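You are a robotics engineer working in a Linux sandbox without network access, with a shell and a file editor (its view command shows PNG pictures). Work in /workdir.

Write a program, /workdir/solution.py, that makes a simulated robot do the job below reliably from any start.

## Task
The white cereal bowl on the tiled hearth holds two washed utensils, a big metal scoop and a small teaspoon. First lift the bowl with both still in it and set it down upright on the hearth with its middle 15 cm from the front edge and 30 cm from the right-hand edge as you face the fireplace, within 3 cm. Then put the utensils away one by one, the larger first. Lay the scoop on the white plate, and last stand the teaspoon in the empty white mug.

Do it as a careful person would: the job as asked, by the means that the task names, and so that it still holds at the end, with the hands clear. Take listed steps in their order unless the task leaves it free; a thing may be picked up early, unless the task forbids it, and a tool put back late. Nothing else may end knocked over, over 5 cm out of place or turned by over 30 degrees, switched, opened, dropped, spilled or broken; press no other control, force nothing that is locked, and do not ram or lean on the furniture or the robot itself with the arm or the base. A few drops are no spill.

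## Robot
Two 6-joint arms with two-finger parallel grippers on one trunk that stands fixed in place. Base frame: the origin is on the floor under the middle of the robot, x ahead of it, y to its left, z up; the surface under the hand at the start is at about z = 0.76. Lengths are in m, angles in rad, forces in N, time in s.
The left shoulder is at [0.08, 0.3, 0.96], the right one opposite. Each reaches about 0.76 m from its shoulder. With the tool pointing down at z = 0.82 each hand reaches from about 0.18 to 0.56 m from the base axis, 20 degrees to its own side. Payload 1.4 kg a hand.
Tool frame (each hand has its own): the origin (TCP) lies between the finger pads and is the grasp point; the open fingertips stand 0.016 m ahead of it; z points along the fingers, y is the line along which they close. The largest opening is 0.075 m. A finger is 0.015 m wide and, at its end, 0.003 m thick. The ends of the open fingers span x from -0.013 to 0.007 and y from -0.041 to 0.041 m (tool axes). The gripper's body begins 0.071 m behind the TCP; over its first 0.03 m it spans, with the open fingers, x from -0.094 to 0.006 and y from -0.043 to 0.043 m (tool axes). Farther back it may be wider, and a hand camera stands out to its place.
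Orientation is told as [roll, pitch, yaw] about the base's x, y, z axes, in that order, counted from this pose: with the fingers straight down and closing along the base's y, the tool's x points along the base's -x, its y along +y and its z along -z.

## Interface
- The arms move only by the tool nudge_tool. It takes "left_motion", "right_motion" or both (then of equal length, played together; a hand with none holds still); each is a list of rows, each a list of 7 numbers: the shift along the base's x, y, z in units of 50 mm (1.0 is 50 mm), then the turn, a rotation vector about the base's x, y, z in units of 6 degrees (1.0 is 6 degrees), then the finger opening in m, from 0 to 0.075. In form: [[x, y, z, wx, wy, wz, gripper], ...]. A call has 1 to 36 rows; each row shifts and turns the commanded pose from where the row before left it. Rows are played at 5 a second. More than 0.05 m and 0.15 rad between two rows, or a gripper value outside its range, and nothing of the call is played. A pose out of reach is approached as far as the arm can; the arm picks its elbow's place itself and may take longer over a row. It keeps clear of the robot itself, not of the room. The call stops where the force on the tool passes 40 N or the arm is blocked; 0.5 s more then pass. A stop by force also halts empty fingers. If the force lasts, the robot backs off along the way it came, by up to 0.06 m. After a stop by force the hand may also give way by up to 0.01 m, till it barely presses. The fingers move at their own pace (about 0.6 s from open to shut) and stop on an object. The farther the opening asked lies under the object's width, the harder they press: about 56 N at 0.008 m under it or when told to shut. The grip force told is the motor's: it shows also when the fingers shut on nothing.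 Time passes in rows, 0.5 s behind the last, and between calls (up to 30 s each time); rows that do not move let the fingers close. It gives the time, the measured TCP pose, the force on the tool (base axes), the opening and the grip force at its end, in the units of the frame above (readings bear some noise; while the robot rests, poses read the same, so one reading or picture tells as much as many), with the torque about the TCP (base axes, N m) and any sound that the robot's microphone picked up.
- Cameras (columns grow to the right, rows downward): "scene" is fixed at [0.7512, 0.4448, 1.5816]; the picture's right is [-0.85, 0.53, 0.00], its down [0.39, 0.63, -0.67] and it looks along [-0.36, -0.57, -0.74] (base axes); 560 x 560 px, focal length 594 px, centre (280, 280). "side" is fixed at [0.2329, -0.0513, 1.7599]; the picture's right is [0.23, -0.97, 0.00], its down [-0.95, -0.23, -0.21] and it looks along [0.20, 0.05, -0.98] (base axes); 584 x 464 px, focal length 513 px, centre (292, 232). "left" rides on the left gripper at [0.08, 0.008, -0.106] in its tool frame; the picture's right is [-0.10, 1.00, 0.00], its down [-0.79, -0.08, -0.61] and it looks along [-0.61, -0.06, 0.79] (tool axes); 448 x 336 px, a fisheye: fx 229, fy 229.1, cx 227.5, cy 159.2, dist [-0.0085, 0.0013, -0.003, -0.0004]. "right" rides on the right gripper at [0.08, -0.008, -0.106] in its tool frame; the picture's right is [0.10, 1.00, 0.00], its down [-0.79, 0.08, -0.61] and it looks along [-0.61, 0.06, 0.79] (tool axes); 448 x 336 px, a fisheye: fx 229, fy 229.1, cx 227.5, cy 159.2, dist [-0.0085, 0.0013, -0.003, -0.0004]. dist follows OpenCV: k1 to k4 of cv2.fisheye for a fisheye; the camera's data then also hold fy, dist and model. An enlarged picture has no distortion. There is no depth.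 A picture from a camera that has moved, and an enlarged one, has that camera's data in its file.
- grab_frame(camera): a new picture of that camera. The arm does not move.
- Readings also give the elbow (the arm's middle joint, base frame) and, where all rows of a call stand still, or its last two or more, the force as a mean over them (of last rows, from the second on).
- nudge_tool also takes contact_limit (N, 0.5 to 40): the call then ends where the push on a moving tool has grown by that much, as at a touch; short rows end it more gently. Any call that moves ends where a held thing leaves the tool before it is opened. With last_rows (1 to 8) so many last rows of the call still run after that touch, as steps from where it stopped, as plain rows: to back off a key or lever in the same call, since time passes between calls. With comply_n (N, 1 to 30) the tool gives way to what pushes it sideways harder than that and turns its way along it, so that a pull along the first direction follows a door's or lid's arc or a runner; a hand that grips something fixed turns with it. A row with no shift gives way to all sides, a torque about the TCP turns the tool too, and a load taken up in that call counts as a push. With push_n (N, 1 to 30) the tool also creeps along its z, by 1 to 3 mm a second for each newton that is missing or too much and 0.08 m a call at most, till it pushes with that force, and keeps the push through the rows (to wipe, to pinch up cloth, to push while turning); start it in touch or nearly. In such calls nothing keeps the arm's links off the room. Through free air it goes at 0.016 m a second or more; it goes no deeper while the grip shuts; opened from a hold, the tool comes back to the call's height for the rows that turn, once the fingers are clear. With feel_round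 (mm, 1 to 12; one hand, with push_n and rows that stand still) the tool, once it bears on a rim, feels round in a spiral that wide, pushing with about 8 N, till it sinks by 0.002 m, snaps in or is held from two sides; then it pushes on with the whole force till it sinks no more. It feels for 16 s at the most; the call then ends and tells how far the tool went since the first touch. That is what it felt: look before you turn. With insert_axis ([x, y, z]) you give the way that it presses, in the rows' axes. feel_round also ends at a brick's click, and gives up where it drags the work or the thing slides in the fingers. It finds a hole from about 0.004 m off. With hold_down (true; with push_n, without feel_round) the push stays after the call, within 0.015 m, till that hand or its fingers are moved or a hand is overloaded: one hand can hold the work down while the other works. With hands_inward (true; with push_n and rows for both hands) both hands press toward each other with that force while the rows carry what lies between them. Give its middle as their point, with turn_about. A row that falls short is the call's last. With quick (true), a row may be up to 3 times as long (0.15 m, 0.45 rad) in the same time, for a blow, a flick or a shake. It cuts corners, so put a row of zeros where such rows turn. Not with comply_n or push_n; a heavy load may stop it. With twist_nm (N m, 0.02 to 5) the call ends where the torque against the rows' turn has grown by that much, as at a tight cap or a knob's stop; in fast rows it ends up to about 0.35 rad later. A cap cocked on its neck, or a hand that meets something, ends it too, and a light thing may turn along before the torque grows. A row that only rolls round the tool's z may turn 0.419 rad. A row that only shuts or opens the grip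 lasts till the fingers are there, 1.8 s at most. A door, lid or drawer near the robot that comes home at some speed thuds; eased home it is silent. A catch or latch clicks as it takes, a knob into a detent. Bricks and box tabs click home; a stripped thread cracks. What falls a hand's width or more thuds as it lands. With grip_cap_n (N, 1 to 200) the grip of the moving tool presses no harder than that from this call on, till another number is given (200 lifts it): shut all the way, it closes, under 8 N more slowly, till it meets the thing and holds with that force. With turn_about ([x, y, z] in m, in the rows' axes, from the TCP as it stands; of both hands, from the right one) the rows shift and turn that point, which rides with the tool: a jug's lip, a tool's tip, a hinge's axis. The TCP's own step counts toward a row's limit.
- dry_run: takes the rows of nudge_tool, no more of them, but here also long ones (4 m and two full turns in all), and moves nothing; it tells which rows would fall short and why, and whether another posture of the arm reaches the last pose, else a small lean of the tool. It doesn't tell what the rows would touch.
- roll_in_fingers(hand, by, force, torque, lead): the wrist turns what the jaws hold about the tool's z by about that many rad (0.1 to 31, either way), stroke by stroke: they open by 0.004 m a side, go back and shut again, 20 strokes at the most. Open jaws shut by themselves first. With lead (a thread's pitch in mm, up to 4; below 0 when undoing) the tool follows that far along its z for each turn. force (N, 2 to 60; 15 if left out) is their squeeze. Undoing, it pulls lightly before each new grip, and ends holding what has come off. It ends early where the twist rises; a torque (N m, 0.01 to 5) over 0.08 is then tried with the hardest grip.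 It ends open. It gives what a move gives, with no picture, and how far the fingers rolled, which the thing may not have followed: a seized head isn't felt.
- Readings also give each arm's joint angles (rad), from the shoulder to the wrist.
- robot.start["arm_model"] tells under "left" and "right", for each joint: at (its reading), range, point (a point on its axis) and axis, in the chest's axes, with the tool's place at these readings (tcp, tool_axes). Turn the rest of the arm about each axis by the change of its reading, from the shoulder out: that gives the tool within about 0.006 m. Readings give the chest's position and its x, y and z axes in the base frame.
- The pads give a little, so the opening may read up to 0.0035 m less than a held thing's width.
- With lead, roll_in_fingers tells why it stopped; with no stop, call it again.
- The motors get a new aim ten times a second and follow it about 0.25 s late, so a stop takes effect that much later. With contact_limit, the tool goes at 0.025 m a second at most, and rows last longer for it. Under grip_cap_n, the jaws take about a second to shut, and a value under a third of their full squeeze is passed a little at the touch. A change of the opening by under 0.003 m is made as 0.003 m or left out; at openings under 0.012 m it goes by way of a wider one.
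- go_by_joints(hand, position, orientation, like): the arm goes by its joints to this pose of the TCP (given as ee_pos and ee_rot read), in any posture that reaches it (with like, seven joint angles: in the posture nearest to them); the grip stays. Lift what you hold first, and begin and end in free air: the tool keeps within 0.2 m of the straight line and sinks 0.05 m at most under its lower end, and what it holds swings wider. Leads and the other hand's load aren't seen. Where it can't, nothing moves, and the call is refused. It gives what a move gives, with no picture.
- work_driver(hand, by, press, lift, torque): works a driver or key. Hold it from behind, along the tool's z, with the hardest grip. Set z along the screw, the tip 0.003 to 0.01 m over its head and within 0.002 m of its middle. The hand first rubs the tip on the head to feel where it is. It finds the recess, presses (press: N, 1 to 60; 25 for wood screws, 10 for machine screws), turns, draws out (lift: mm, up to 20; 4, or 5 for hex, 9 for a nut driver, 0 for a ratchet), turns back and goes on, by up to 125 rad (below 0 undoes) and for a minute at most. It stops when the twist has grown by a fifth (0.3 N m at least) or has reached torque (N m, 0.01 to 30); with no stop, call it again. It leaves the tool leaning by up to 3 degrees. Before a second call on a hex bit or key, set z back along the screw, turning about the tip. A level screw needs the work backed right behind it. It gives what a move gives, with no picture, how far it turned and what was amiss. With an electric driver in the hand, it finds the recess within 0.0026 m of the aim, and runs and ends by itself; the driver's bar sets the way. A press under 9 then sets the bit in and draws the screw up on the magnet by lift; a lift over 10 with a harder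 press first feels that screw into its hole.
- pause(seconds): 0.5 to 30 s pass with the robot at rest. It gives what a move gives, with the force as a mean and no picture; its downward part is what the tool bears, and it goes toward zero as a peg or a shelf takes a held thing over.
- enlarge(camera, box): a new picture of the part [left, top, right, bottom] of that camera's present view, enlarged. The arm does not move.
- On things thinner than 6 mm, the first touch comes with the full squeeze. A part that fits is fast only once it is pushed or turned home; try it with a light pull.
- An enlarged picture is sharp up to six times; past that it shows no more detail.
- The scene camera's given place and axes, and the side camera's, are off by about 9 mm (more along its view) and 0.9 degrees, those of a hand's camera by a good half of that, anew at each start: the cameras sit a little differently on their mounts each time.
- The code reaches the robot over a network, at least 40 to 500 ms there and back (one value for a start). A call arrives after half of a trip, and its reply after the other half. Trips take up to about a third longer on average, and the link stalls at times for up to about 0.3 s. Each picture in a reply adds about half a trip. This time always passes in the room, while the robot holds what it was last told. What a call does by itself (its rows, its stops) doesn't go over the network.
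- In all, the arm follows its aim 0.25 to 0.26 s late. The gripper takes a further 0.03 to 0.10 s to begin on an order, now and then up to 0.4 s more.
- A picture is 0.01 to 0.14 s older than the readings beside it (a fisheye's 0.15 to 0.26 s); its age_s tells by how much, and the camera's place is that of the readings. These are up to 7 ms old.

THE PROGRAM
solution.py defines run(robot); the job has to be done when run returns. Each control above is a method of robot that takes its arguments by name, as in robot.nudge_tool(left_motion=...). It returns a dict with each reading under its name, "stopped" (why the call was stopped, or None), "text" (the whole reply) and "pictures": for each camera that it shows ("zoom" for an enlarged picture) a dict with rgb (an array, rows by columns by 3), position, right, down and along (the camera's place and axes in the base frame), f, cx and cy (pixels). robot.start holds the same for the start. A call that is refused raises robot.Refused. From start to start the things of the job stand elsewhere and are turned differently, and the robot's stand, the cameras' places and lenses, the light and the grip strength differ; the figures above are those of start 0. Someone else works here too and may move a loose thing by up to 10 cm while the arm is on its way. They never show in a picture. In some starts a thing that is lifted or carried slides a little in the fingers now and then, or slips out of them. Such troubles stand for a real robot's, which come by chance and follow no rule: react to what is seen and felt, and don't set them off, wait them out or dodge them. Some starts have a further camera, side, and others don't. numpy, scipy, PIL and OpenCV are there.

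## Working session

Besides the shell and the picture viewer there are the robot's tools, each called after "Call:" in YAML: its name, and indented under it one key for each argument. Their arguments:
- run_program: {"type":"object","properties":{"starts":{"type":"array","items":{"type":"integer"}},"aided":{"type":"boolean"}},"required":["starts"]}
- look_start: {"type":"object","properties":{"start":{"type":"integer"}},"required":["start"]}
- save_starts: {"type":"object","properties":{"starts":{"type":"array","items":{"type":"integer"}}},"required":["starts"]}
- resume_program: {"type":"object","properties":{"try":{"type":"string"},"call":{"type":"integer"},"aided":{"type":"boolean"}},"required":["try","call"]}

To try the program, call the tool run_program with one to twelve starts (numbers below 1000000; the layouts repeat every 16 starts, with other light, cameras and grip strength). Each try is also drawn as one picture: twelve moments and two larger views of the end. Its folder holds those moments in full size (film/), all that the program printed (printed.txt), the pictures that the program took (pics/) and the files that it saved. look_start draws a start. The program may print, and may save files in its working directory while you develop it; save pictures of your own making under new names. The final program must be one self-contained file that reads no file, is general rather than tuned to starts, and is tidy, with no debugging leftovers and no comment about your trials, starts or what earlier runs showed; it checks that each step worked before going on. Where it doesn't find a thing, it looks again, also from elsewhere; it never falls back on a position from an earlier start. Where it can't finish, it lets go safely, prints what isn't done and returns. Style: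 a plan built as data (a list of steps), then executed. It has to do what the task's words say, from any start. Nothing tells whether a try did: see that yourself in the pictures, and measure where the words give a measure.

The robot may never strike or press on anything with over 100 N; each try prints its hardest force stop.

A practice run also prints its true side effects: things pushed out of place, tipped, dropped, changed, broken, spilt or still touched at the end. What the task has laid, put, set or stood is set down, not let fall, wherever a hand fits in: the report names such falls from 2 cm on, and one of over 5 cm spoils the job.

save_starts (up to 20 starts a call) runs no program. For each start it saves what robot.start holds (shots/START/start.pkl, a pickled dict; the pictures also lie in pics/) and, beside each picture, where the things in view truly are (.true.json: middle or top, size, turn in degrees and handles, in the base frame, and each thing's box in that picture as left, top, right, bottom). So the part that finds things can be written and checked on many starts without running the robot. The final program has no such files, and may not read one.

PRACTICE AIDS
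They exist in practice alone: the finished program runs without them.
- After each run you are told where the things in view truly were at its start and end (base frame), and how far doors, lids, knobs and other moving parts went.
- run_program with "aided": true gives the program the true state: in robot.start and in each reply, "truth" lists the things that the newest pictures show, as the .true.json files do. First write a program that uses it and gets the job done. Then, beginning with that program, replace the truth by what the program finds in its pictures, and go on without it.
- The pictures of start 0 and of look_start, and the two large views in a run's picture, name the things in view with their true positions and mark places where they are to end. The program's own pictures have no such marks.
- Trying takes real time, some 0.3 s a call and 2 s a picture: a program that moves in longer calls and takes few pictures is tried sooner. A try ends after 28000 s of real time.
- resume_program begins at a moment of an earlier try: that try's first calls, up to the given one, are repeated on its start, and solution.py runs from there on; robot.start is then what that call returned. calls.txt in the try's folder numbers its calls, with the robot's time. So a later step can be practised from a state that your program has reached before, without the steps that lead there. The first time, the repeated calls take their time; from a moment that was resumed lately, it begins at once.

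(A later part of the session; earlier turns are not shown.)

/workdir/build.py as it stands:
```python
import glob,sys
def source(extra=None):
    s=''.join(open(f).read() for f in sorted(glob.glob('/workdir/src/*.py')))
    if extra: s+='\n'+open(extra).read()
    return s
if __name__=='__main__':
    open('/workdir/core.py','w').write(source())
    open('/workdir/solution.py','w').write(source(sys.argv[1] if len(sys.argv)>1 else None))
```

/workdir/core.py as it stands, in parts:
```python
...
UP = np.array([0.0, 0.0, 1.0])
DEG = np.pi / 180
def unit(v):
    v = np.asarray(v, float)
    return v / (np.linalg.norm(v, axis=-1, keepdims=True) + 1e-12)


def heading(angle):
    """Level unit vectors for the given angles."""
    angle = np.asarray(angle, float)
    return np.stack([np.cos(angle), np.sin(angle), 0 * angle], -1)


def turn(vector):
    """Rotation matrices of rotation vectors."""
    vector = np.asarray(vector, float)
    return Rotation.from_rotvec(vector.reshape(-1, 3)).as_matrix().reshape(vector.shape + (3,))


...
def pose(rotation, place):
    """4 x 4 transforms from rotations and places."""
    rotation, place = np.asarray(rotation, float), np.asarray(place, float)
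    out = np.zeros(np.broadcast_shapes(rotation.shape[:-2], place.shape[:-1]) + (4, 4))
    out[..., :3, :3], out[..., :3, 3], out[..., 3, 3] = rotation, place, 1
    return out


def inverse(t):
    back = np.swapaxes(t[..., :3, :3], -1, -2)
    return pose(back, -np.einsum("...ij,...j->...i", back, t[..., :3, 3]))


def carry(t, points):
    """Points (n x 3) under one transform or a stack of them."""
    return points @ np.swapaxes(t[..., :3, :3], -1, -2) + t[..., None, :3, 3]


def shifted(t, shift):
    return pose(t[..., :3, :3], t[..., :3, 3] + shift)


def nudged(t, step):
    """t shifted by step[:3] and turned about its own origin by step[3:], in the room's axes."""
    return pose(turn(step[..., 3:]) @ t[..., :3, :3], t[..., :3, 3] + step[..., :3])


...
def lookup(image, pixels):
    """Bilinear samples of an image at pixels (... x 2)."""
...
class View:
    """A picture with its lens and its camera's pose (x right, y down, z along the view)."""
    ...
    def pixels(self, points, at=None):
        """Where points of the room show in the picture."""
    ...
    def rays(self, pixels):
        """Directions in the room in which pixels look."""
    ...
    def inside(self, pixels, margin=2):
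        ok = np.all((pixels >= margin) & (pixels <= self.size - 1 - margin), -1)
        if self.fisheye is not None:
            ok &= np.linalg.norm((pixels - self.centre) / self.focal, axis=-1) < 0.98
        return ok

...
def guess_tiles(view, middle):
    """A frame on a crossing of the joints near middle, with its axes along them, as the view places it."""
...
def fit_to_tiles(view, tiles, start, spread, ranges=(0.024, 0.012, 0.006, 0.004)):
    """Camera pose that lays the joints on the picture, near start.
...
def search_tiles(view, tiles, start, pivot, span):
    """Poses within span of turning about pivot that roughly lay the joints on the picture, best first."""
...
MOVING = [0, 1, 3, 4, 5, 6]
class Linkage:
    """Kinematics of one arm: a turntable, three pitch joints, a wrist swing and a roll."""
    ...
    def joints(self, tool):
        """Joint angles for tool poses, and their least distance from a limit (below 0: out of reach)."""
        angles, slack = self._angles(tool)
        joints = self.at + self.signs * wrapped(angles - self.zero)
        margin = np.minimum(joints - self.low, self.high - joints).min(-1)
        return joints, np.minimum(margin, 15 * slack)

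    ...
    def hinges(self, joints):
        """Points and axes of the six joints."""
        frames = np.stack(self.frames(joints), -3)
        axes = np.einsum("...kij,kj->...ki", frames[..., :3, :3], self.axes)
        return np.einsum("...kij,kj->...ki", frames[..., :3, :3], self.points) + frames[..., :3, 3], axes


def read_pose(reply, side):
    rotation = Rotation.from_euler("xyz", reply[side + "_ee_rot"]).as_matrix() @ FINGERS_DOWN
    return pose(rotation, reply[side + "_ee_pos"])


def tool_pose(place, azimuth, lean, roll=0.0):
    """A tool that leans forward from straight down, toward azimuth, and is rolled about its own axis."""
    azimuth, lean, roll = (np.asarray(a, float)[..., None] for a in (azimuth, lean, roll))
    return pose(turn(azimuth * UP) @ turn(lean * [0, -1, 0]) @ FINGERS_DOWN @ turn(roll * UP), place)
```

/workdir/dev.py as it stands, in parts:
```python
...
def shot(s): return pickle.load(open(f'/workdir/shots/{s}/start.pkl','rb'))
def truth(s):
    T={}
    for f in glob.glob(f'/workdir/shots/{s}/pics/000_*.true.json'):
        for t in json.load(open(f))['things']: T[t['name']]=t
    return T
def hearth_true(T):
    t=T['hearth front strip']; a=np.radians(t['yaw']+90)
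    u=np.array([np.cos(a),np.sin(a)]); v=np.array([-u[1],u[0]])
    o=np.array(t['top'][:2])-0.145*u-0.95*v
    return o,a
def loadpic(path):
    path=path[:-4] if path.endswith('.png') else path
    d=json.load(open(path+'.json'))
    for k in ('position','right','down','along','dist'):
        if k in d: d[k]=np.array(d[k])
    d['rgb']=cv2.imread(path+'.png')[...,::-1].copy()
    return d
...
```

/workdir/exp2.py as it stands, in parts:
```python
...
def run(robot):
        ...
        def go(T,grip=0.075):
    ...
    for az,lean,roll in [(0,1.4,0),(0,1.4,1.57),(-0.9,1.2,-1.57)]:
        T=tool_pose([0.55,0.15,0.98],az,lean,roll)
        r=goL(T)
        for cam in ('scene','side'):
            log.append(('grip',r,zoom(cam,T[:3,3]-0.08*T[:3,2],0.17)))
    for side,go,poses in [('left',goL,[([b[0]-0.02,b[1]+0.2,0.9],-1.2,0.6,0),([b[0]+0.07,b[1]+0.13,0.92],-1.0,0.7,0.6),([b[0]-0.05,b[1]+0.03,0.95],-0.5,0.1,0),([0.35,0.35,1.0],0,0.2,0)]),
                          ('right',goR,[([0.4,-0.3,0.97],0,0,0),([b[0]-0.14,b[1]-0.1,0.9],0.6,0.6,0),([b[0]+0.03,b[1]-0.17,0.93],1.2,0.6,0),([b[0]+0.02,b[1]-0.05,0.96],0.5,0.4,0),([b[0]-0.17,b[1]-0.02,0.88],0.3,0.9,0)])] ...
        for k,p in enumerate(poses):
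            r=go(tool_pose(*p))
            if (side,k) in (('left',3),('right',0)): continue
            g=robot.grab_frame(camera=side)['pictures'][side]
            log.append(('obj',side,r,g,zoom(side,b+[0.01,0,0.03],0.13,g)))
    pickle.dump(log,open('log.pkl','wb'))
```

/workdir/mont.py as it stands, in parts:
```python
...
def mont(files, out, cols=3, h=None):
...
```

View /workdir/v/a.png

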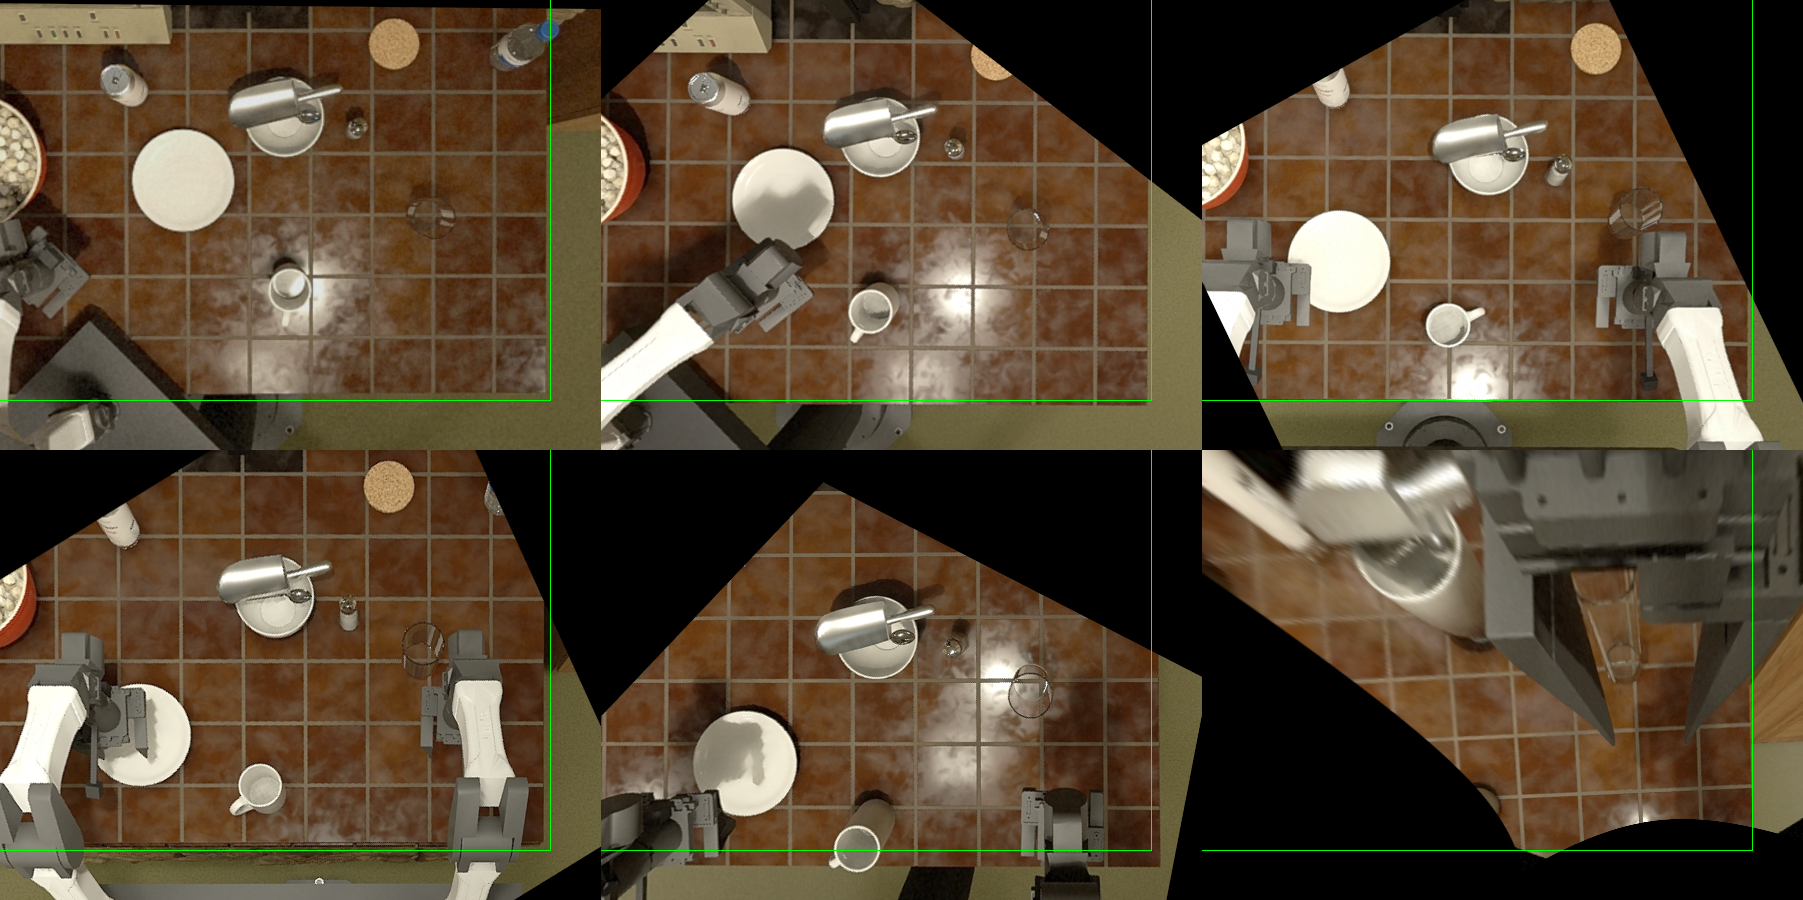

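View /workdir/v/b.png

```text
The path /workdir/v/b.png does not exist. Please provide a valid path.
```

```bash
cd /workdir; python3 - <<'EOF'
s=open('exp2.py').read()
s=s.replace("            r=go(tool_pose(*p))\n","""            L=Linkage(s['arm_model'][side],np.array(s['chest position'])); p=list(p)
            while L.joints(tool_pose(*p))[1]<0.05 and p[2]<1.6: p[2]+=0.05
            if p[2]>=1.6: print('skip',side,k); continue
            r=go(tool_pose(*p))
""")
open('exp2.py','w').write(s)
EOF
python3 build.py exp2.py
```

```text
(no output)
```

Call:
run_program:
  starts: [5]
  aided: true

```text
start 5: the program ran to its end; ended at 68 s after 39 calls; force stops 0; side effects: mug is still touched; picture: runs/006_start5/film.png
truly, at the start (base frame, m): cereal bowl middle [0.604, -0.02, 0.794], turned -90.0 degrees; hearth front strip top [0.445, 0.4, 0.76], turned -90.0 degrees; popcorn scoop middle [0.628, -0.023, 0.841], turned -78.0 degrees; side plate middle [0.509, 0.205, 0.77], turned -79.0 degrees; teaspoon middle [0.604, -0.021, 0.824], turned -90.0 degrees; mug middle [0.411, -0.077, 0.807], turned -133.0 degrees; salt shaker middle [0.584, -0.16, 0.804], turned -90.0 degrees; tumbler middle [0.66, -0.3, 0.806], turned -90.0 degrees; popcorn bowl middle [0.765, 0.537, 0.825], turned -90.0 degrees
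truly, at the end (base frame, m): cereal bowl middle [0.604, -0.02, 0.794], turned -90.0 degrees; hearth front strip top [0.445, 0.4, 0.76], turned -90.0 degrees; popcorn scoop middle [0.628, -0.023, 0.841], turned -78.0 degrees; side plate middle [0.509, 0.205, 0.77], turned -79.0 degrees; teaspoon middle [0.604, -0.021, 0.824], turned -90.0 degrees; mug middle [0.41, -0.077, 0.807], turned -134.0 degrees; salt shaker middle [0.584, -0.16, 0.804], turned -90.0 degrees; tumbler middle [0.66, -0.3, 0.806], turned -90.0 degrees
truly, parts that move: key lock switch slides from 0 (shut) to 7 (open) mm: 0 at the start, 0 to 0 on the way, 0 at the end
```

```bash
cd /workdir; python3 -c "
from dev import *; from mont import mont
log=pickle.load(open('runs/006_start5/log.pkl','rb'))
g=lambda im:np.clip(255*(im[...,::-1]/255.)**0.6,0,255).astype(np.uint8)
mont([g(l[2]['rgb']) for l in log if l[0] in('fing','grip')],'v/a.png',3,500)
mont([g(l[4]['rgb']) for l in log if l[0]=='obj'],'v/b.png',4,448)
"
```

```text
(no output)
```

View /workdir/v/a.png

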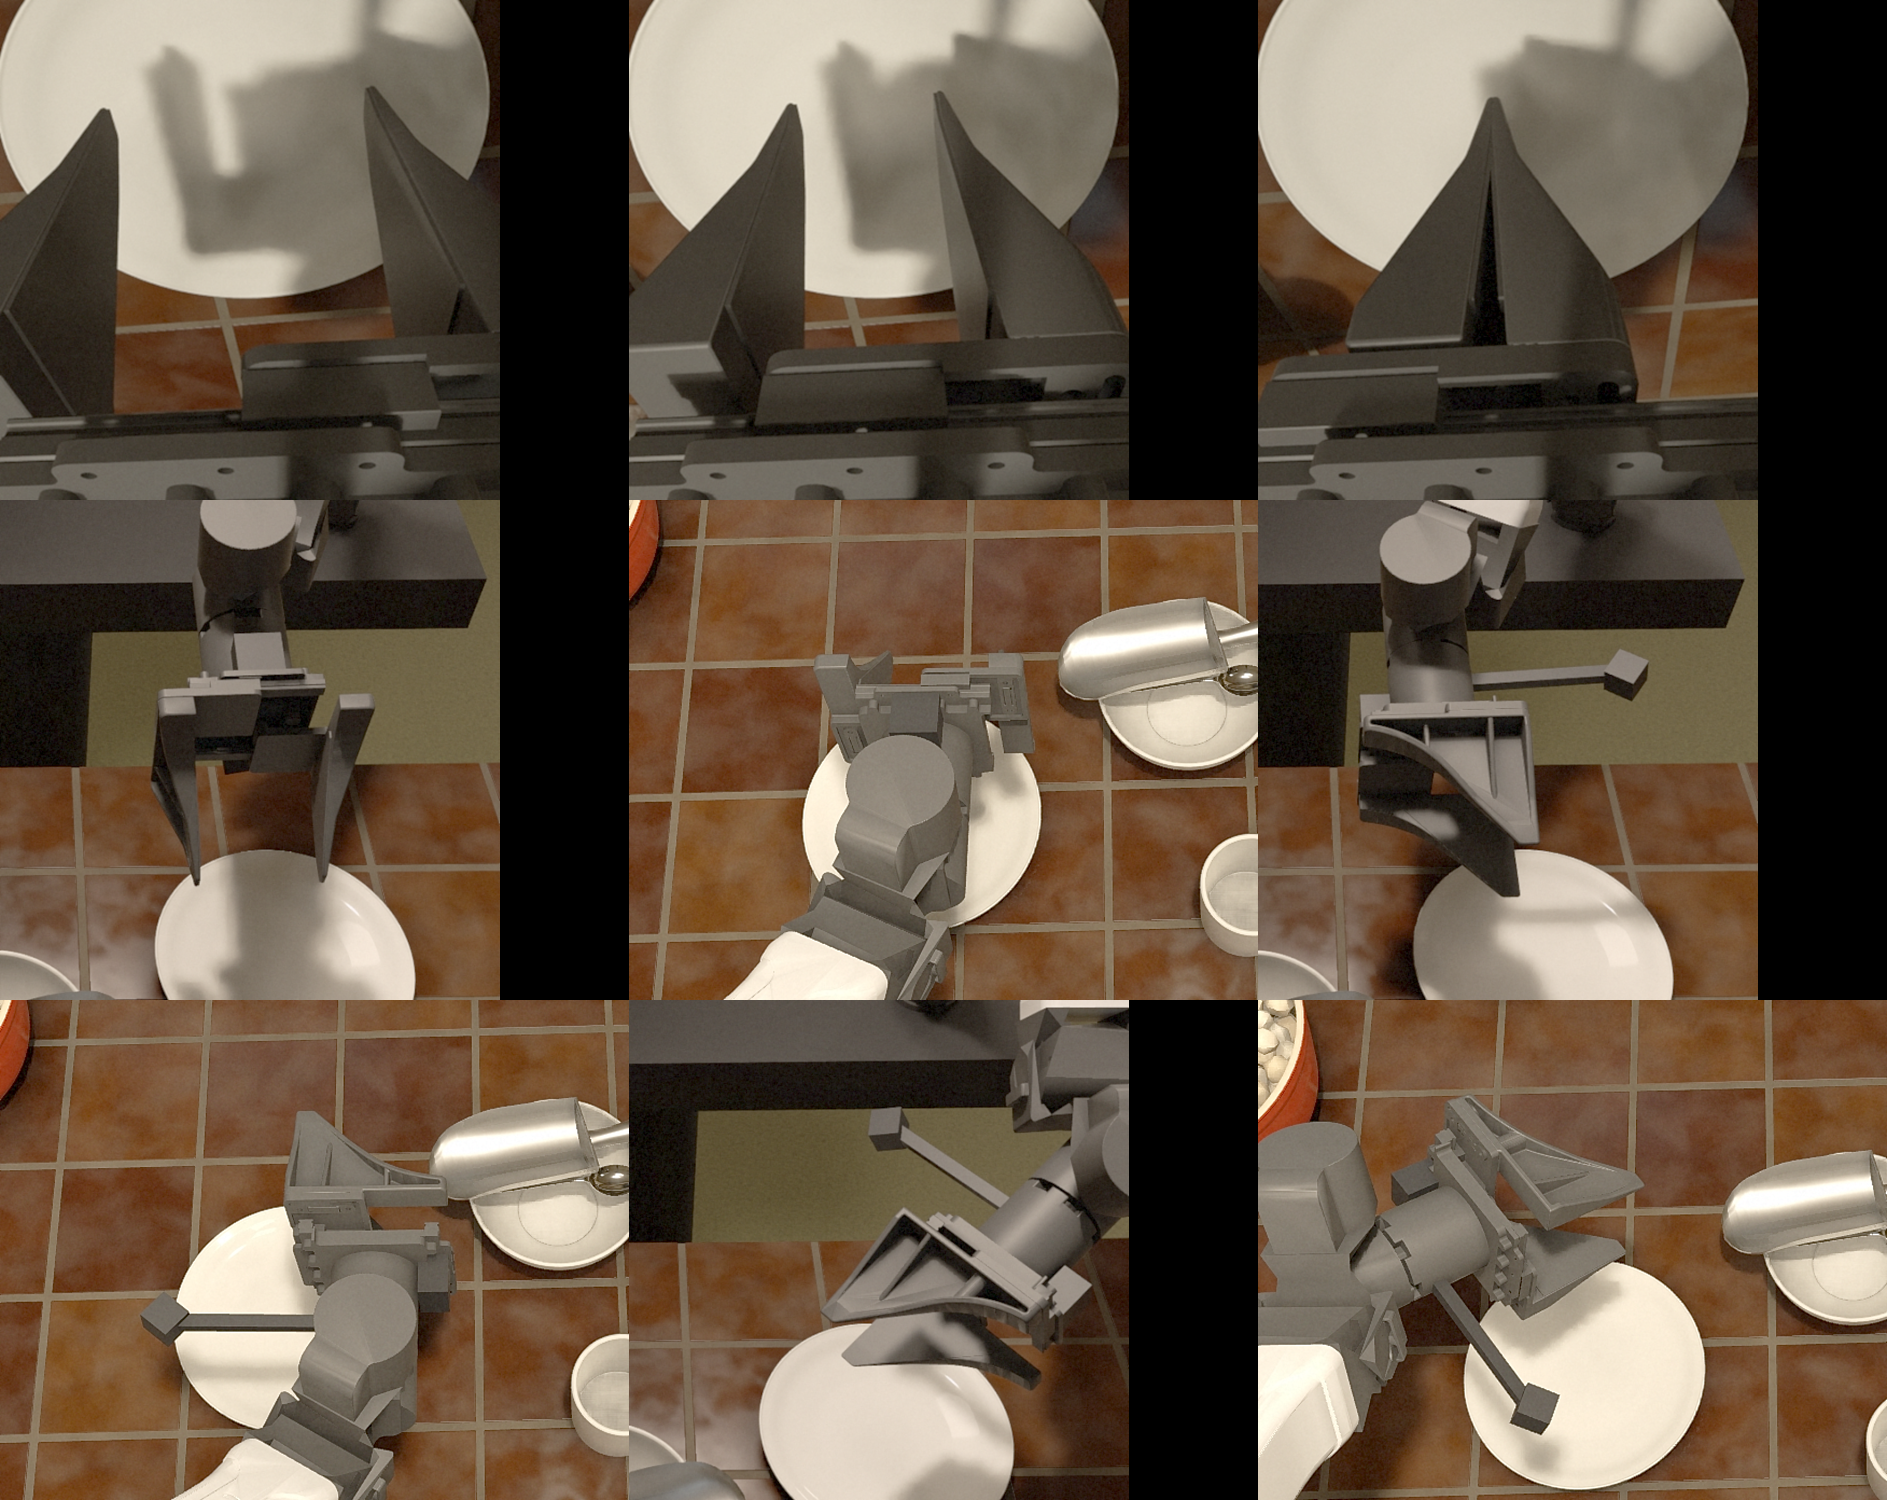

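View /workdir/v/b.png

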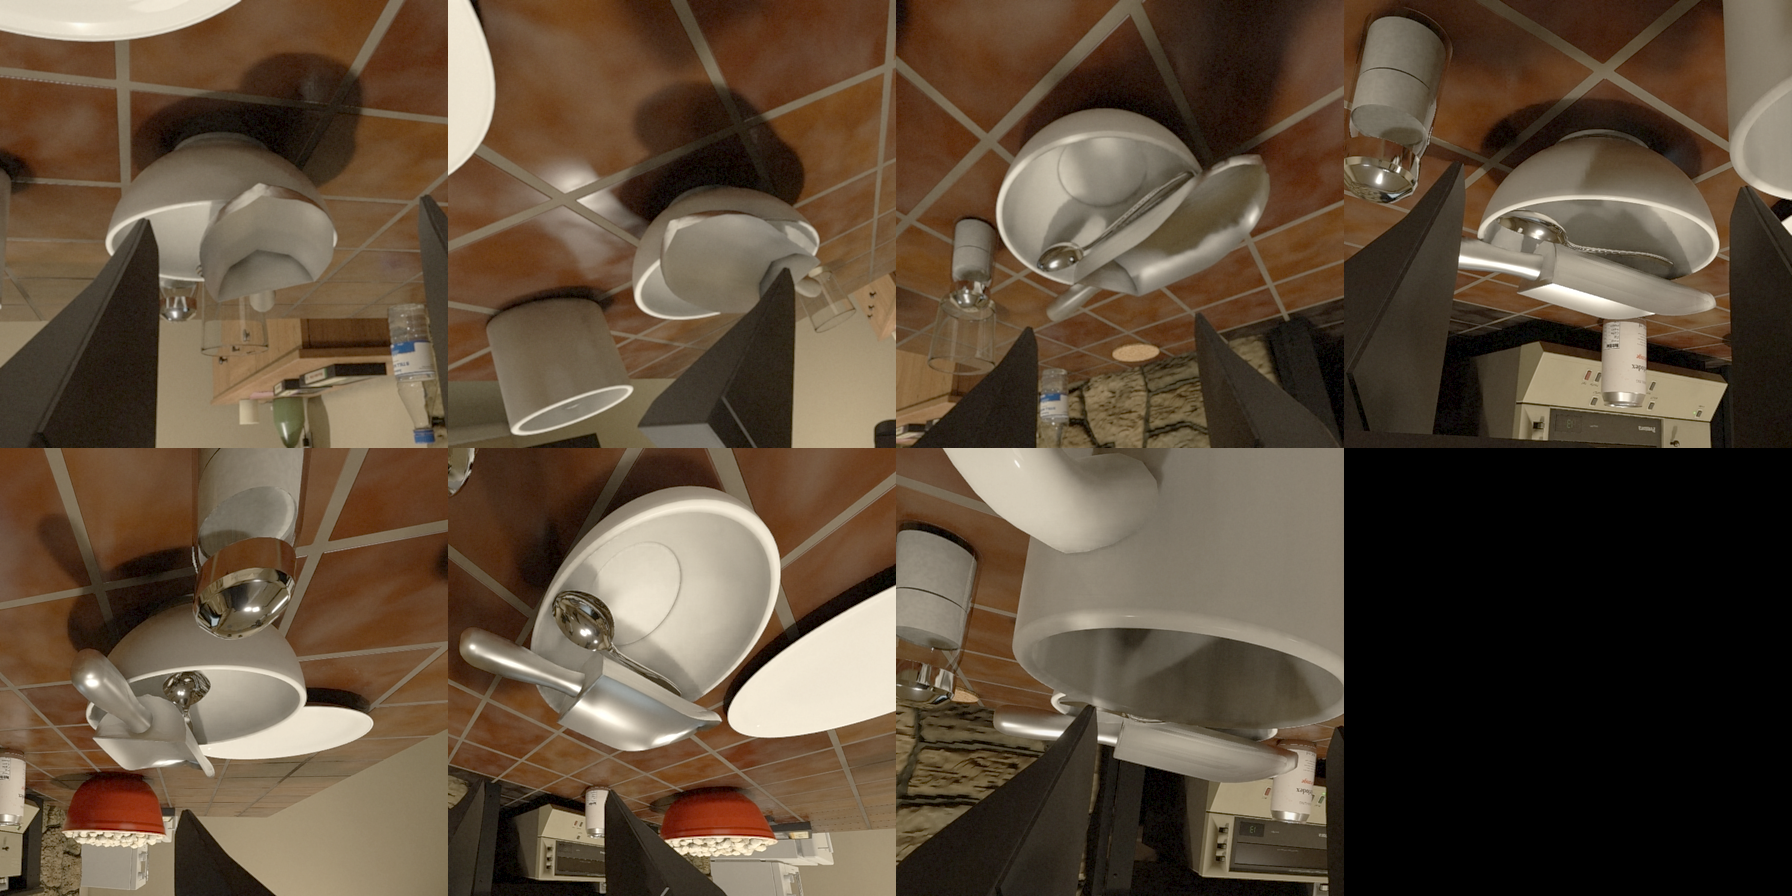

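```bash
cd /workdir; cat >> dev.py <<'EOF'

def true_tiles(s):
    import core as C
    o,a=hearth_true(truth(s)); H=C.pose(C.turn(a*C.UP),[o[0],o[1],0.76]); return H@C.pose(np.eye(3),[0.113,0.108,0])
def loc_fixed(pic,G):
    import core as C
    v=C.View(pic); g=C.guess_tiles(v,np.array([0.55,0,0.76]))
    P,n,I=C.fit_to_tiles(v,g,v.told,(0.02,0.03))
    rel=C.inverse(G)@g; a=np.round(np.arctan2(rel[1,0],rel[0,0])/(np.pi/2))*np.pi/2
    T=G@C.pose(C.turn(a*C.UP),np.round(rel[:3,3]/C.TILE)*C.TILE)
    v.pose=T@C.inverse(g)@P; return v
def loc_hand(pic,G):
    import core as C
    v=C.View(pic); piv=v.place+0.13*v.told[:3,2]
    c=[C.fit_to_tiles(v,G,p,(0.015,0.05)) for p in C.search_tiles(v,G,v.told,piv,8.4*C.DEG)]
    P,n,I=max(c,key=lambda x:x[1]*(np.linalg.norm(x[0][:3,3]-v.told[:3,3])<0.05)); v.pose=P; v.n=n; return v
def zoom_of(z,v):
    import core as C
    w=C.View(z); w.pose=v.pose@C.inverse(v.told)@w.told; return w
def upright(v,X,half,size=600):
    """virtual upright camera aimed at X"""
    import core as C
    z=C.unit(X-v.place); x=C.unit(np.cross(z,C.UP)); y=np.cross(z,x)
    f=size/2*np.linalg.norm(X-v.place)/half
    pic=dict(rgb=np.zeros((size,size,3)),right=x,down=y,along=z,position=v.place,f=f,cx=size/2,cy=size/2)
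    w=C.View(pic); g=np.stack(np.meshgrid(np.arange(size),np.arange(size)),-1).astype(float)
    px=v.pixels(w.place+w.rays(g)); pic['rgb']=C.lookup(v.rgb,px)*v.inside(px,0)[...,None]
    return C.View(pic)
def bgr(v,g=0.7): return np.clip(255*(v.rgb[...,::-1]/255.)**g,0,255).astype(np.uint8).copy()
def dots(im,v,X,col=(0,255,0),r=1):
    for p in v.pixels(np.asarray(X).reshape(-1,3)):
        if np.all(np.abs(p)<5000): cv2.circle(im,(int(round(p[0]*8)),int(round(p[1]*8))),int(r*8),col,-1,cv2.LINE_AA,3)
def ticks(im,step=50):
    for x in range(0,im.shape[1],step):
        for y in range(0,im.shape[0],step):
            cv2.drawMarker(im,(x,y),(255,255,0),0,5,1)
            if x==0: cv2.putText(im,str(y),(3,y+4),0,0.35,(255,255,0),1)
            if y==0: cv2.putText(im,str(x),(x-8,12),0,0.35,(255,255,0),1)
EOF
cat > t_shape.py <<'EOF'
from dev import *; from core import *; from mont import mont
log=pickle.load(open('runs/006_start5/log.pkl','rb')); G=true_tiles(5)
V=[]
for l in log:
    if l[0]=='obj':
        v=loc_hand(l[3],G); print(v.n); V.append(upright(zoom_of(l[4],v),np.array([0.62,-0.022,0.82]),0.125,640))
G2=true_tiles(2)
for k,cam in ((1,'scene'),(2,'side')):
    v=loc_fixed(shot(2)['pictures'][cam],G2); z=zoom_of(loadpic(f'runs/003_start2/pics/00{k}_zoom'),v)
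    z.pose=shifted(z.pose,[0.026,0,0]); V.append(upright(z,np.array([0.62,-0.022,0.82]),0.125,640))
pickle.dump(V,open('shapeviews.pkl','wb'))
ims=[]
for v in [V[i] for i in (0,2,3,4,5,8)]:
    im=bgr(v); dots(im,v,np.array([0.604,-0.02,0.828])+0.074*heading(np.arange(0,360,10)*DEG)); ticks(im); ims.append(im)
mont(ims,'v/a.png',3)
EOF
python3 t_shape.py
```

```text
122
94
148
94
103
183
48
```

View /workdir/v/a.png

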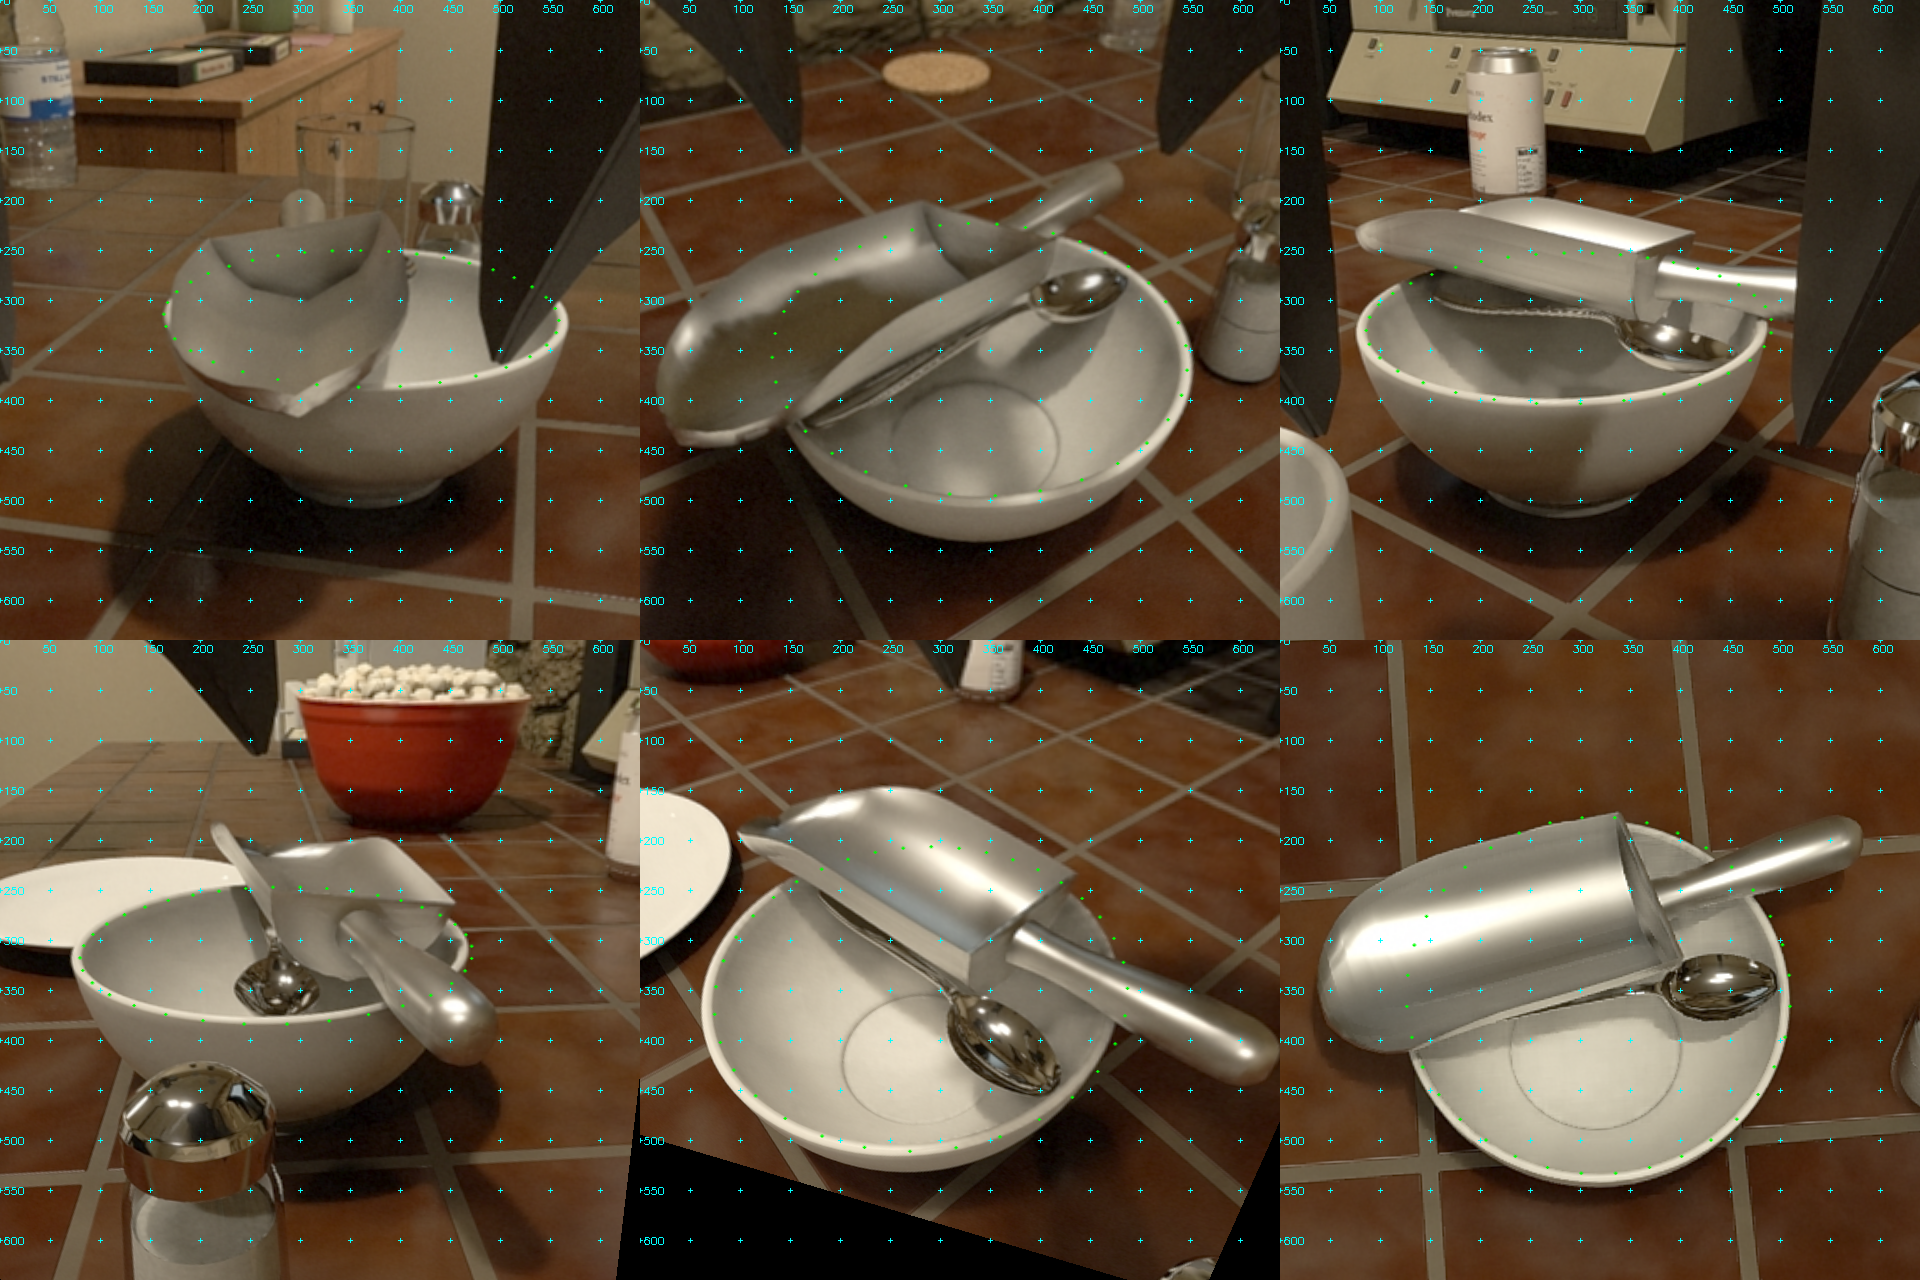

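```bash
cd /workdir; sed -i 's/\[0.113,0.108,0\]/[0.1125,0.1055,0]/' dev.py; cat > t_shape2.py <<'EOF'
from dev import *; from core import *; from mont import mont
np.set_printoptions(precision=4,suppress=True,linewidth=170)
V=pickle.load(open('shapeviews.pkl','rb'))
for v in V: v.pose=shifted(v.pose,[-0.0005,-0.0025,0])
def tri(obs):
    A=np.zeros((3,3));b=np.zeros(3)
    for i,p in obs.items():
        d=V[i].rays(np.array(p,float)); M=(np.eye(3)-np.outer(d,d))/np.linalg.norm(V[i].place-[.6,0,.8]); A+=M;b+=M@V[i].place
    X=np.linalg.solve(A,b); print(X,[int(np.linalg.norm(V[i].pixels(X)-p)) for i,p in obs.items()]); return X
A=tri({0:(382,212),2:(416,236),3:(353,250),4:(272,249),5:(329,312)})
B=tri({0:(210,238),2:(282,200),3:(415,232),4:(455,263),5:(436,233)})
E=tri({2:(466,180),4:(460,385),5:(608,415),0:(303,210)})
R=tri({3:(380,275),4:(352,285),5:(378,302)})
tip=tri({2:(487,283),5:(418,448),3:(465,352)}); neck=tri({2:(392,296),5:(312,362),3:(340,322),4:(275,300)}); end=tri({2:(166,424),5:(180,253),3:(150,275)})
x=unit(E-R); y=unit(B-A); print(x@y, np.linalg.norm(E-R),np.linalg.norm(B-A)); y=unit(y-x*(x@y)); z=np.cross(x,y)
T=pose(np.c_[x,y,z],R); print(T, carry(inverse(T),np.array([A,B,E,[0.628,-0.023,0.841],[0.644,-0.087,0.838]])))
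# space carving-free: intersect front rim rays from several views
def rim(p):
    # half widths and heights at stations
    xs=np.array([0,-0.03,-0.06,-0.08,-0.1,-0.115,-0.125,p[0]])
    return xs,np.r_[p[1:8],0],p[8:16]
def curve(p,n=120):
    from scipy.interpolate import CubicSpline
    xs,w,h=rim(p); P=np.r_[np.c_[xs,w,h],np.c_[xs,-w,h][::-1][1:]]
    t=np.r_[0,np.cumsum(np.linalg.norm(np.diff(P,axis=0),axis=1))]
    return CubicSpline(t,P)(np.linspace(0,t[-1],n))
obs={0:[(210,238),(185,265),(172,300),(180,345),(215,385),(255,405),(295,415),(340,385),(380,345),(405,295),(400,245)],
 2:[(282,200),(230,213),(170,240),(110,268),(55,310),(22,360),(20,410),(45,443),(100,443),(150,405),(200,345),(270,305),(340,270)],
 3:[(353,250),(280,232),(200,214),(150,210),(100,220),(77,235),(415,232),(330,210),(250,198),(200,205)],
 4:[(272,249),(245,215),(220,185),(455,263),(420,230),(380,198),(330,202),(270,212)],
 5:[(329,312),(260,275),(190,232),(140,205),(100,192),(140,178),(180,152),(240,147),(300,163),(370,197),(436,233)],
 8:[(402,322),(300,352),(200,385),(130,412),(70,400),(38,345),(48,280),(100,232),(180,203),(260,185),(339,173)]}
p0=np.array([-0.135,.033,.035,.037,.036,.032,.025,.015,.012,.014,.015,.015,.012,.008,.004,0.002])
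def res(q):
    p=q[:16]; TT=nudged(T,q[16:]); C=carry(TT,curve(p,1500)); r=[]
    for i,pts in obs.items():
        px=V[i].pixels(C); r+=[np.linalg.norm(px-np.array(u),axis=1).min()*0.4 for u in pts]
    K=carry(TT,np.array([[0,0,0],[np.linalg.norm(E-R),0,0],[0,-p[1],p[8]],[0,p[1],p[8]]]))-np.array([R,E,A,B])
    return np.r_[r,K.ravel()*1000,(p-p0)*50,np.diff(p[8:],2)*200]
f=least_squares(res,np.r_[p0,np.zeros(6)],loss='soft_l1',x_scale=0.001,diff_step=None)
print(np.array(rim(f.x[:16])),f.x[16:],np.round(f.fun[:65],1))
T=nudged(T,f.x[16:]); print(T); pickle.dump((T,f.x),open('scoopfit.pkl','wb'))
ims=[]
prof=np.array([(0.031,0),(0.032,0.006),(0.045,0.013),(0.057,0.025),(0.066,0.039),(0.072,0.054),(0.075,0.067)])
for v in [V[i] for i in (0,3,4,5)]:
    im=bgr(v); dots(im,v,carry(T,curve(f.x[:16],60)))
    c=np.array([0.604,-0.02,0.76])
    for r,h in prof: dots(im,v,c+h*UP+r*heading(np.arange(0,360,6)*DEG),(255,0,255),0.6)
    for xx,r in ((0,.008),(0.02,0.007),(0.04,0.008),(0.06,0.0095),(0.075,0.0095)):
        a=np.arange(0,360,20)*DEG; dots(im,v,carry(T,np.c_[0*a+xx,r*np.cos(a),r*np.sin(a)]),(0,0,255),0.8)
    for xx in (0,-0.05,-0.1):
        a=np.arange(0,181,10)*DEG; dots(im,v,carry(T,np.c_[0*a+xx,0.035*np.cos(a),0.013-0.032*np.sin(a)]),(255,128,0),0.8)
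    ims.append(im[100:560])
mont(ims,'v/a.png',2)
EOF
python3 t_shape2.py
```

```text
[ 0.6004 -0.0526  0.8578] [1, 2, 1, 2, 1]
[ 0.6681 -0.0372  0.846 ] [1, 1, 2, 1, 1]
[ 0.6492 -0.1235  0.8386] [2, 1, 2, 1]
[ 0.6287 -0.046   0.8404] [0, 2, 1]
[ 0.6014 -0.0927  0.8272] [10, 5, 12]
[ 0.6003 -0.0462  0.833 ] [6, 9, 7, 10]
[0.5979 0.0466 0.8245] [5, 8, 12]
0.037235977101240596 0.08022719218782742 0.07040964838416597
[[ 0.2556  0.9523  0.1666  0.6287]
 [-0.9665  0.2556  0.0215 -0.046 ]
 [-0.0221 -0.1665  0.9858  0.8404]
 [ 0.      0.      0.      1.    ]] [[-0.0012 -0.0315  0.0123]
 [ 0.0014  0.0388  0.0123]
 [ 0.0802  0.      0.    ]
 [-0.0224  0.0051  0.001 ]
 [ 0.0436  0.0045 -0.0007]]
[[ 0.     -0.03   -0.06   -0.08   -0.1    -0.115  -0.125  -0.1349]
 [ 0.0353  0.0383  0.0369  0.0376  0.0353  0.0324  0.0243  0.    ]
 [ 0.012   0.0151  0.0166  0.016   0.0124  0.0057  0.0023 -0.0074]] [ 0.0034  0.0003 -0.0001 -0.001   0.0033 -0.0372] [0.4 0.2 0.3 1.9 0.8 0.6 1.9 0.5 0.7 0.1 0.6 0.1 0.1 1.3 1.6 0.4 0.3 0.1 0.3 5.9 0.1 4.3 2.7 1.9 0.2 0.3 0.6 0.3 1.  0.5 0.5 0.6 1.  0.1 1.1 0.6 0.4 0.4 1.2 1.  0.7 0.6
 0.2 0.7 2.3 1.2 0.  0.9 2.8 0.4 1.5 2.3 0.7 0.7 0.4 2.1 3.9 0.6 2.2 1.6 3.2 2.9 1.1 1.2 3.4]
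[[ 0.2194  0.9606  0.1706  0.6321]
 [-0.9754  0.2199  0.0163 -0.0457]
 [-0.0219 -0.1699  0.9852  0.8402]
 [ 0.      0.      0.      1.    ]]
```

View /workdir/v/a.png

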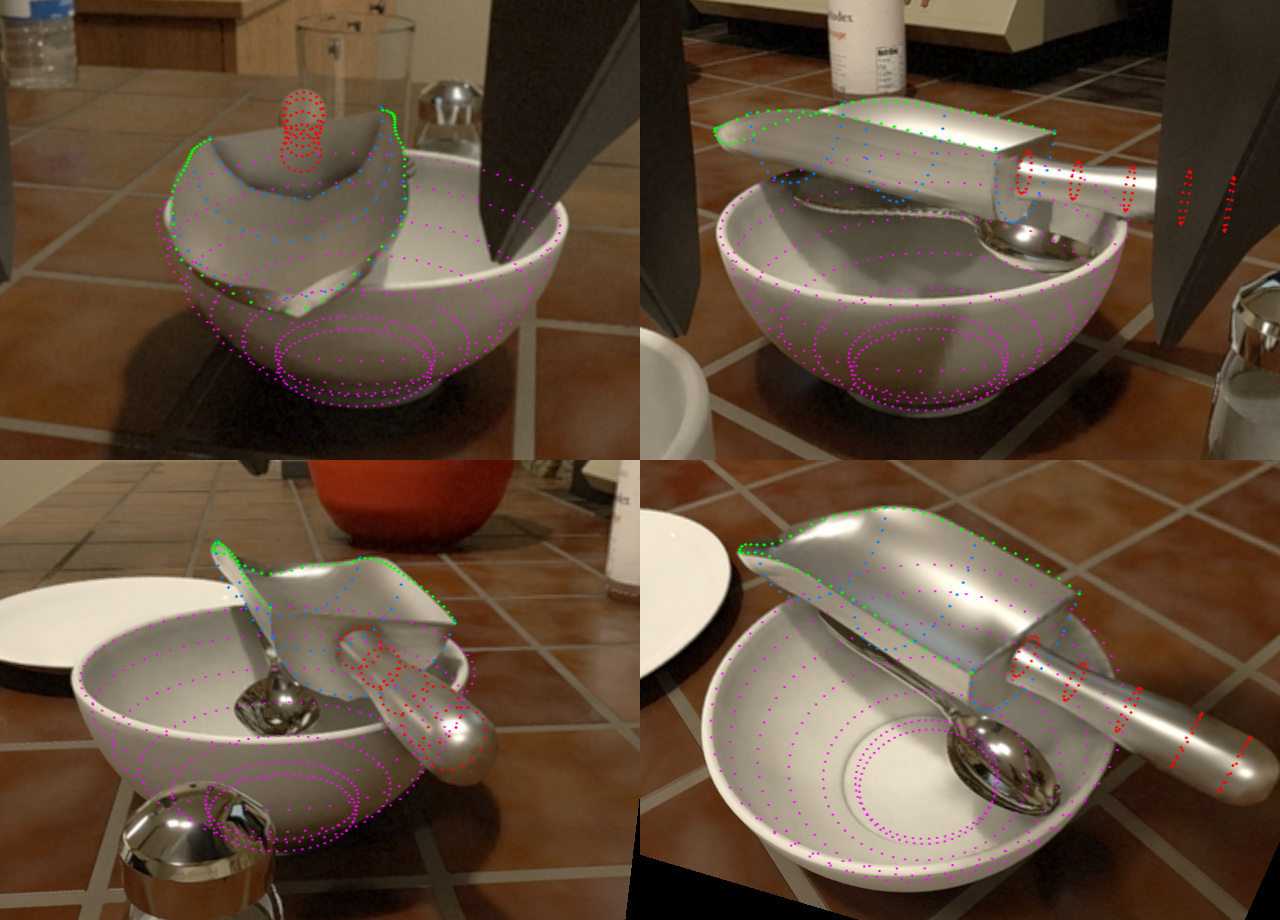

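```bash
cd /workdir; cat > src/e_body.py <<'EOF'

# Balls (x, y, z, radius) that cover the hand, in the tool frame; a finger's y counts from its pad.
FINGER_BALLS = np.array(
    [(0, 0.002, 0.011, 0.0045), (-0.002, 0.003, 0.001, 0.006), (-0.002, 0.006, -0.013, 0.007),
     (-0.015, 0.006, -0.015, 0.007), (-0.003, 0.010, -0.030, 0.010), (-0.022, 0.010, -0.030, 0.009),
     (-0.004, 0.014, -0.046, 0.011), (-0.024, 0.014, -0.045, 0.011), (-0.042, 0.014, -0.044, 0.011)]
    + [(x, 0.016, z, 0.012) for x in (-0.005, -0.025, -0.045, -0.064, -0.083) for z in (-0.062, -0.082)])
PALM_BALLS = np.array(
    [(x, y, -0.086, 0.016) for x in (-0.009, -0.033, -0.056, -0.079) for y in (-0.028, 0, 0.028)]
    + [(-0.044, 0, -0.122, 0.033), (-0.044, 0, -0.166, 0.04), (-0.088, 0, -0.112, 0.021),
       (0.09, 0, -0.119, 0.026), (0.055, 0, -0.122, 0.014), (0.03, 0, -0.124, 0.012),
       (0.005, 0, -0.126, 0.012)])


def hand_balls(opening):
    finger = FINGER_BALLS + [0, opening / 2, 0, 0]
    return np.r_[finger, finger * [1, -1, 1, 1], PALM_BALLS]

EOF
python3 build.py; cat > t_balls.py <<'EOF'
from dev import *; from core import *; from mont import mont
log=pickle.load(open('runs/006_start5/log.pkl','rb')); G=true_tiles(5); d=shot(5)
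F=[loc_fixed(d['pictures'][c],G) for c in ('scene','side')]
L=Linkage(d['arm_model']['left'],np.array(d['chest position']))
ims=[]
for k,l in enumerate([l for l in log if l[0]=='grip']):
    v=zoom_of(l[2],F[k%2]); im=bgr(v,0.6); T=read_pose(l[1],'left'); T=nudged(T,np.array([0,0,-0.002,0,-0.01,0]))
    B=hand_balls(0.075); X=carry(T,B[:,:3]); R=B[:,3]
    pts,ax=L.hinges(np.array(l[1]['left_joint angles'])[MOVING])
    W=carry(T,L.wrist_in_tool[None])[0]
    X=np.r_[X,[pts[3],pts[4],W+unit(pts[4]-W)*0.06]]; R=np.r_[R,0.045,0.035,0.035]
    for x,r in zip(X,R):
        p=v.pixels(x); cv2.circle(im,(int(p[0]),int(p[1])),int(r*v.focal[0]/np.linalg.norm(x-v.place)),(0,255,0),1,cv2.LINE_AA)
    ims.append(im)
mont([ims[i] for i in (0,2,3,5)],'v/a.png',4,440)
EOF
python3 t_balls.py
```

```text
(no output)
```

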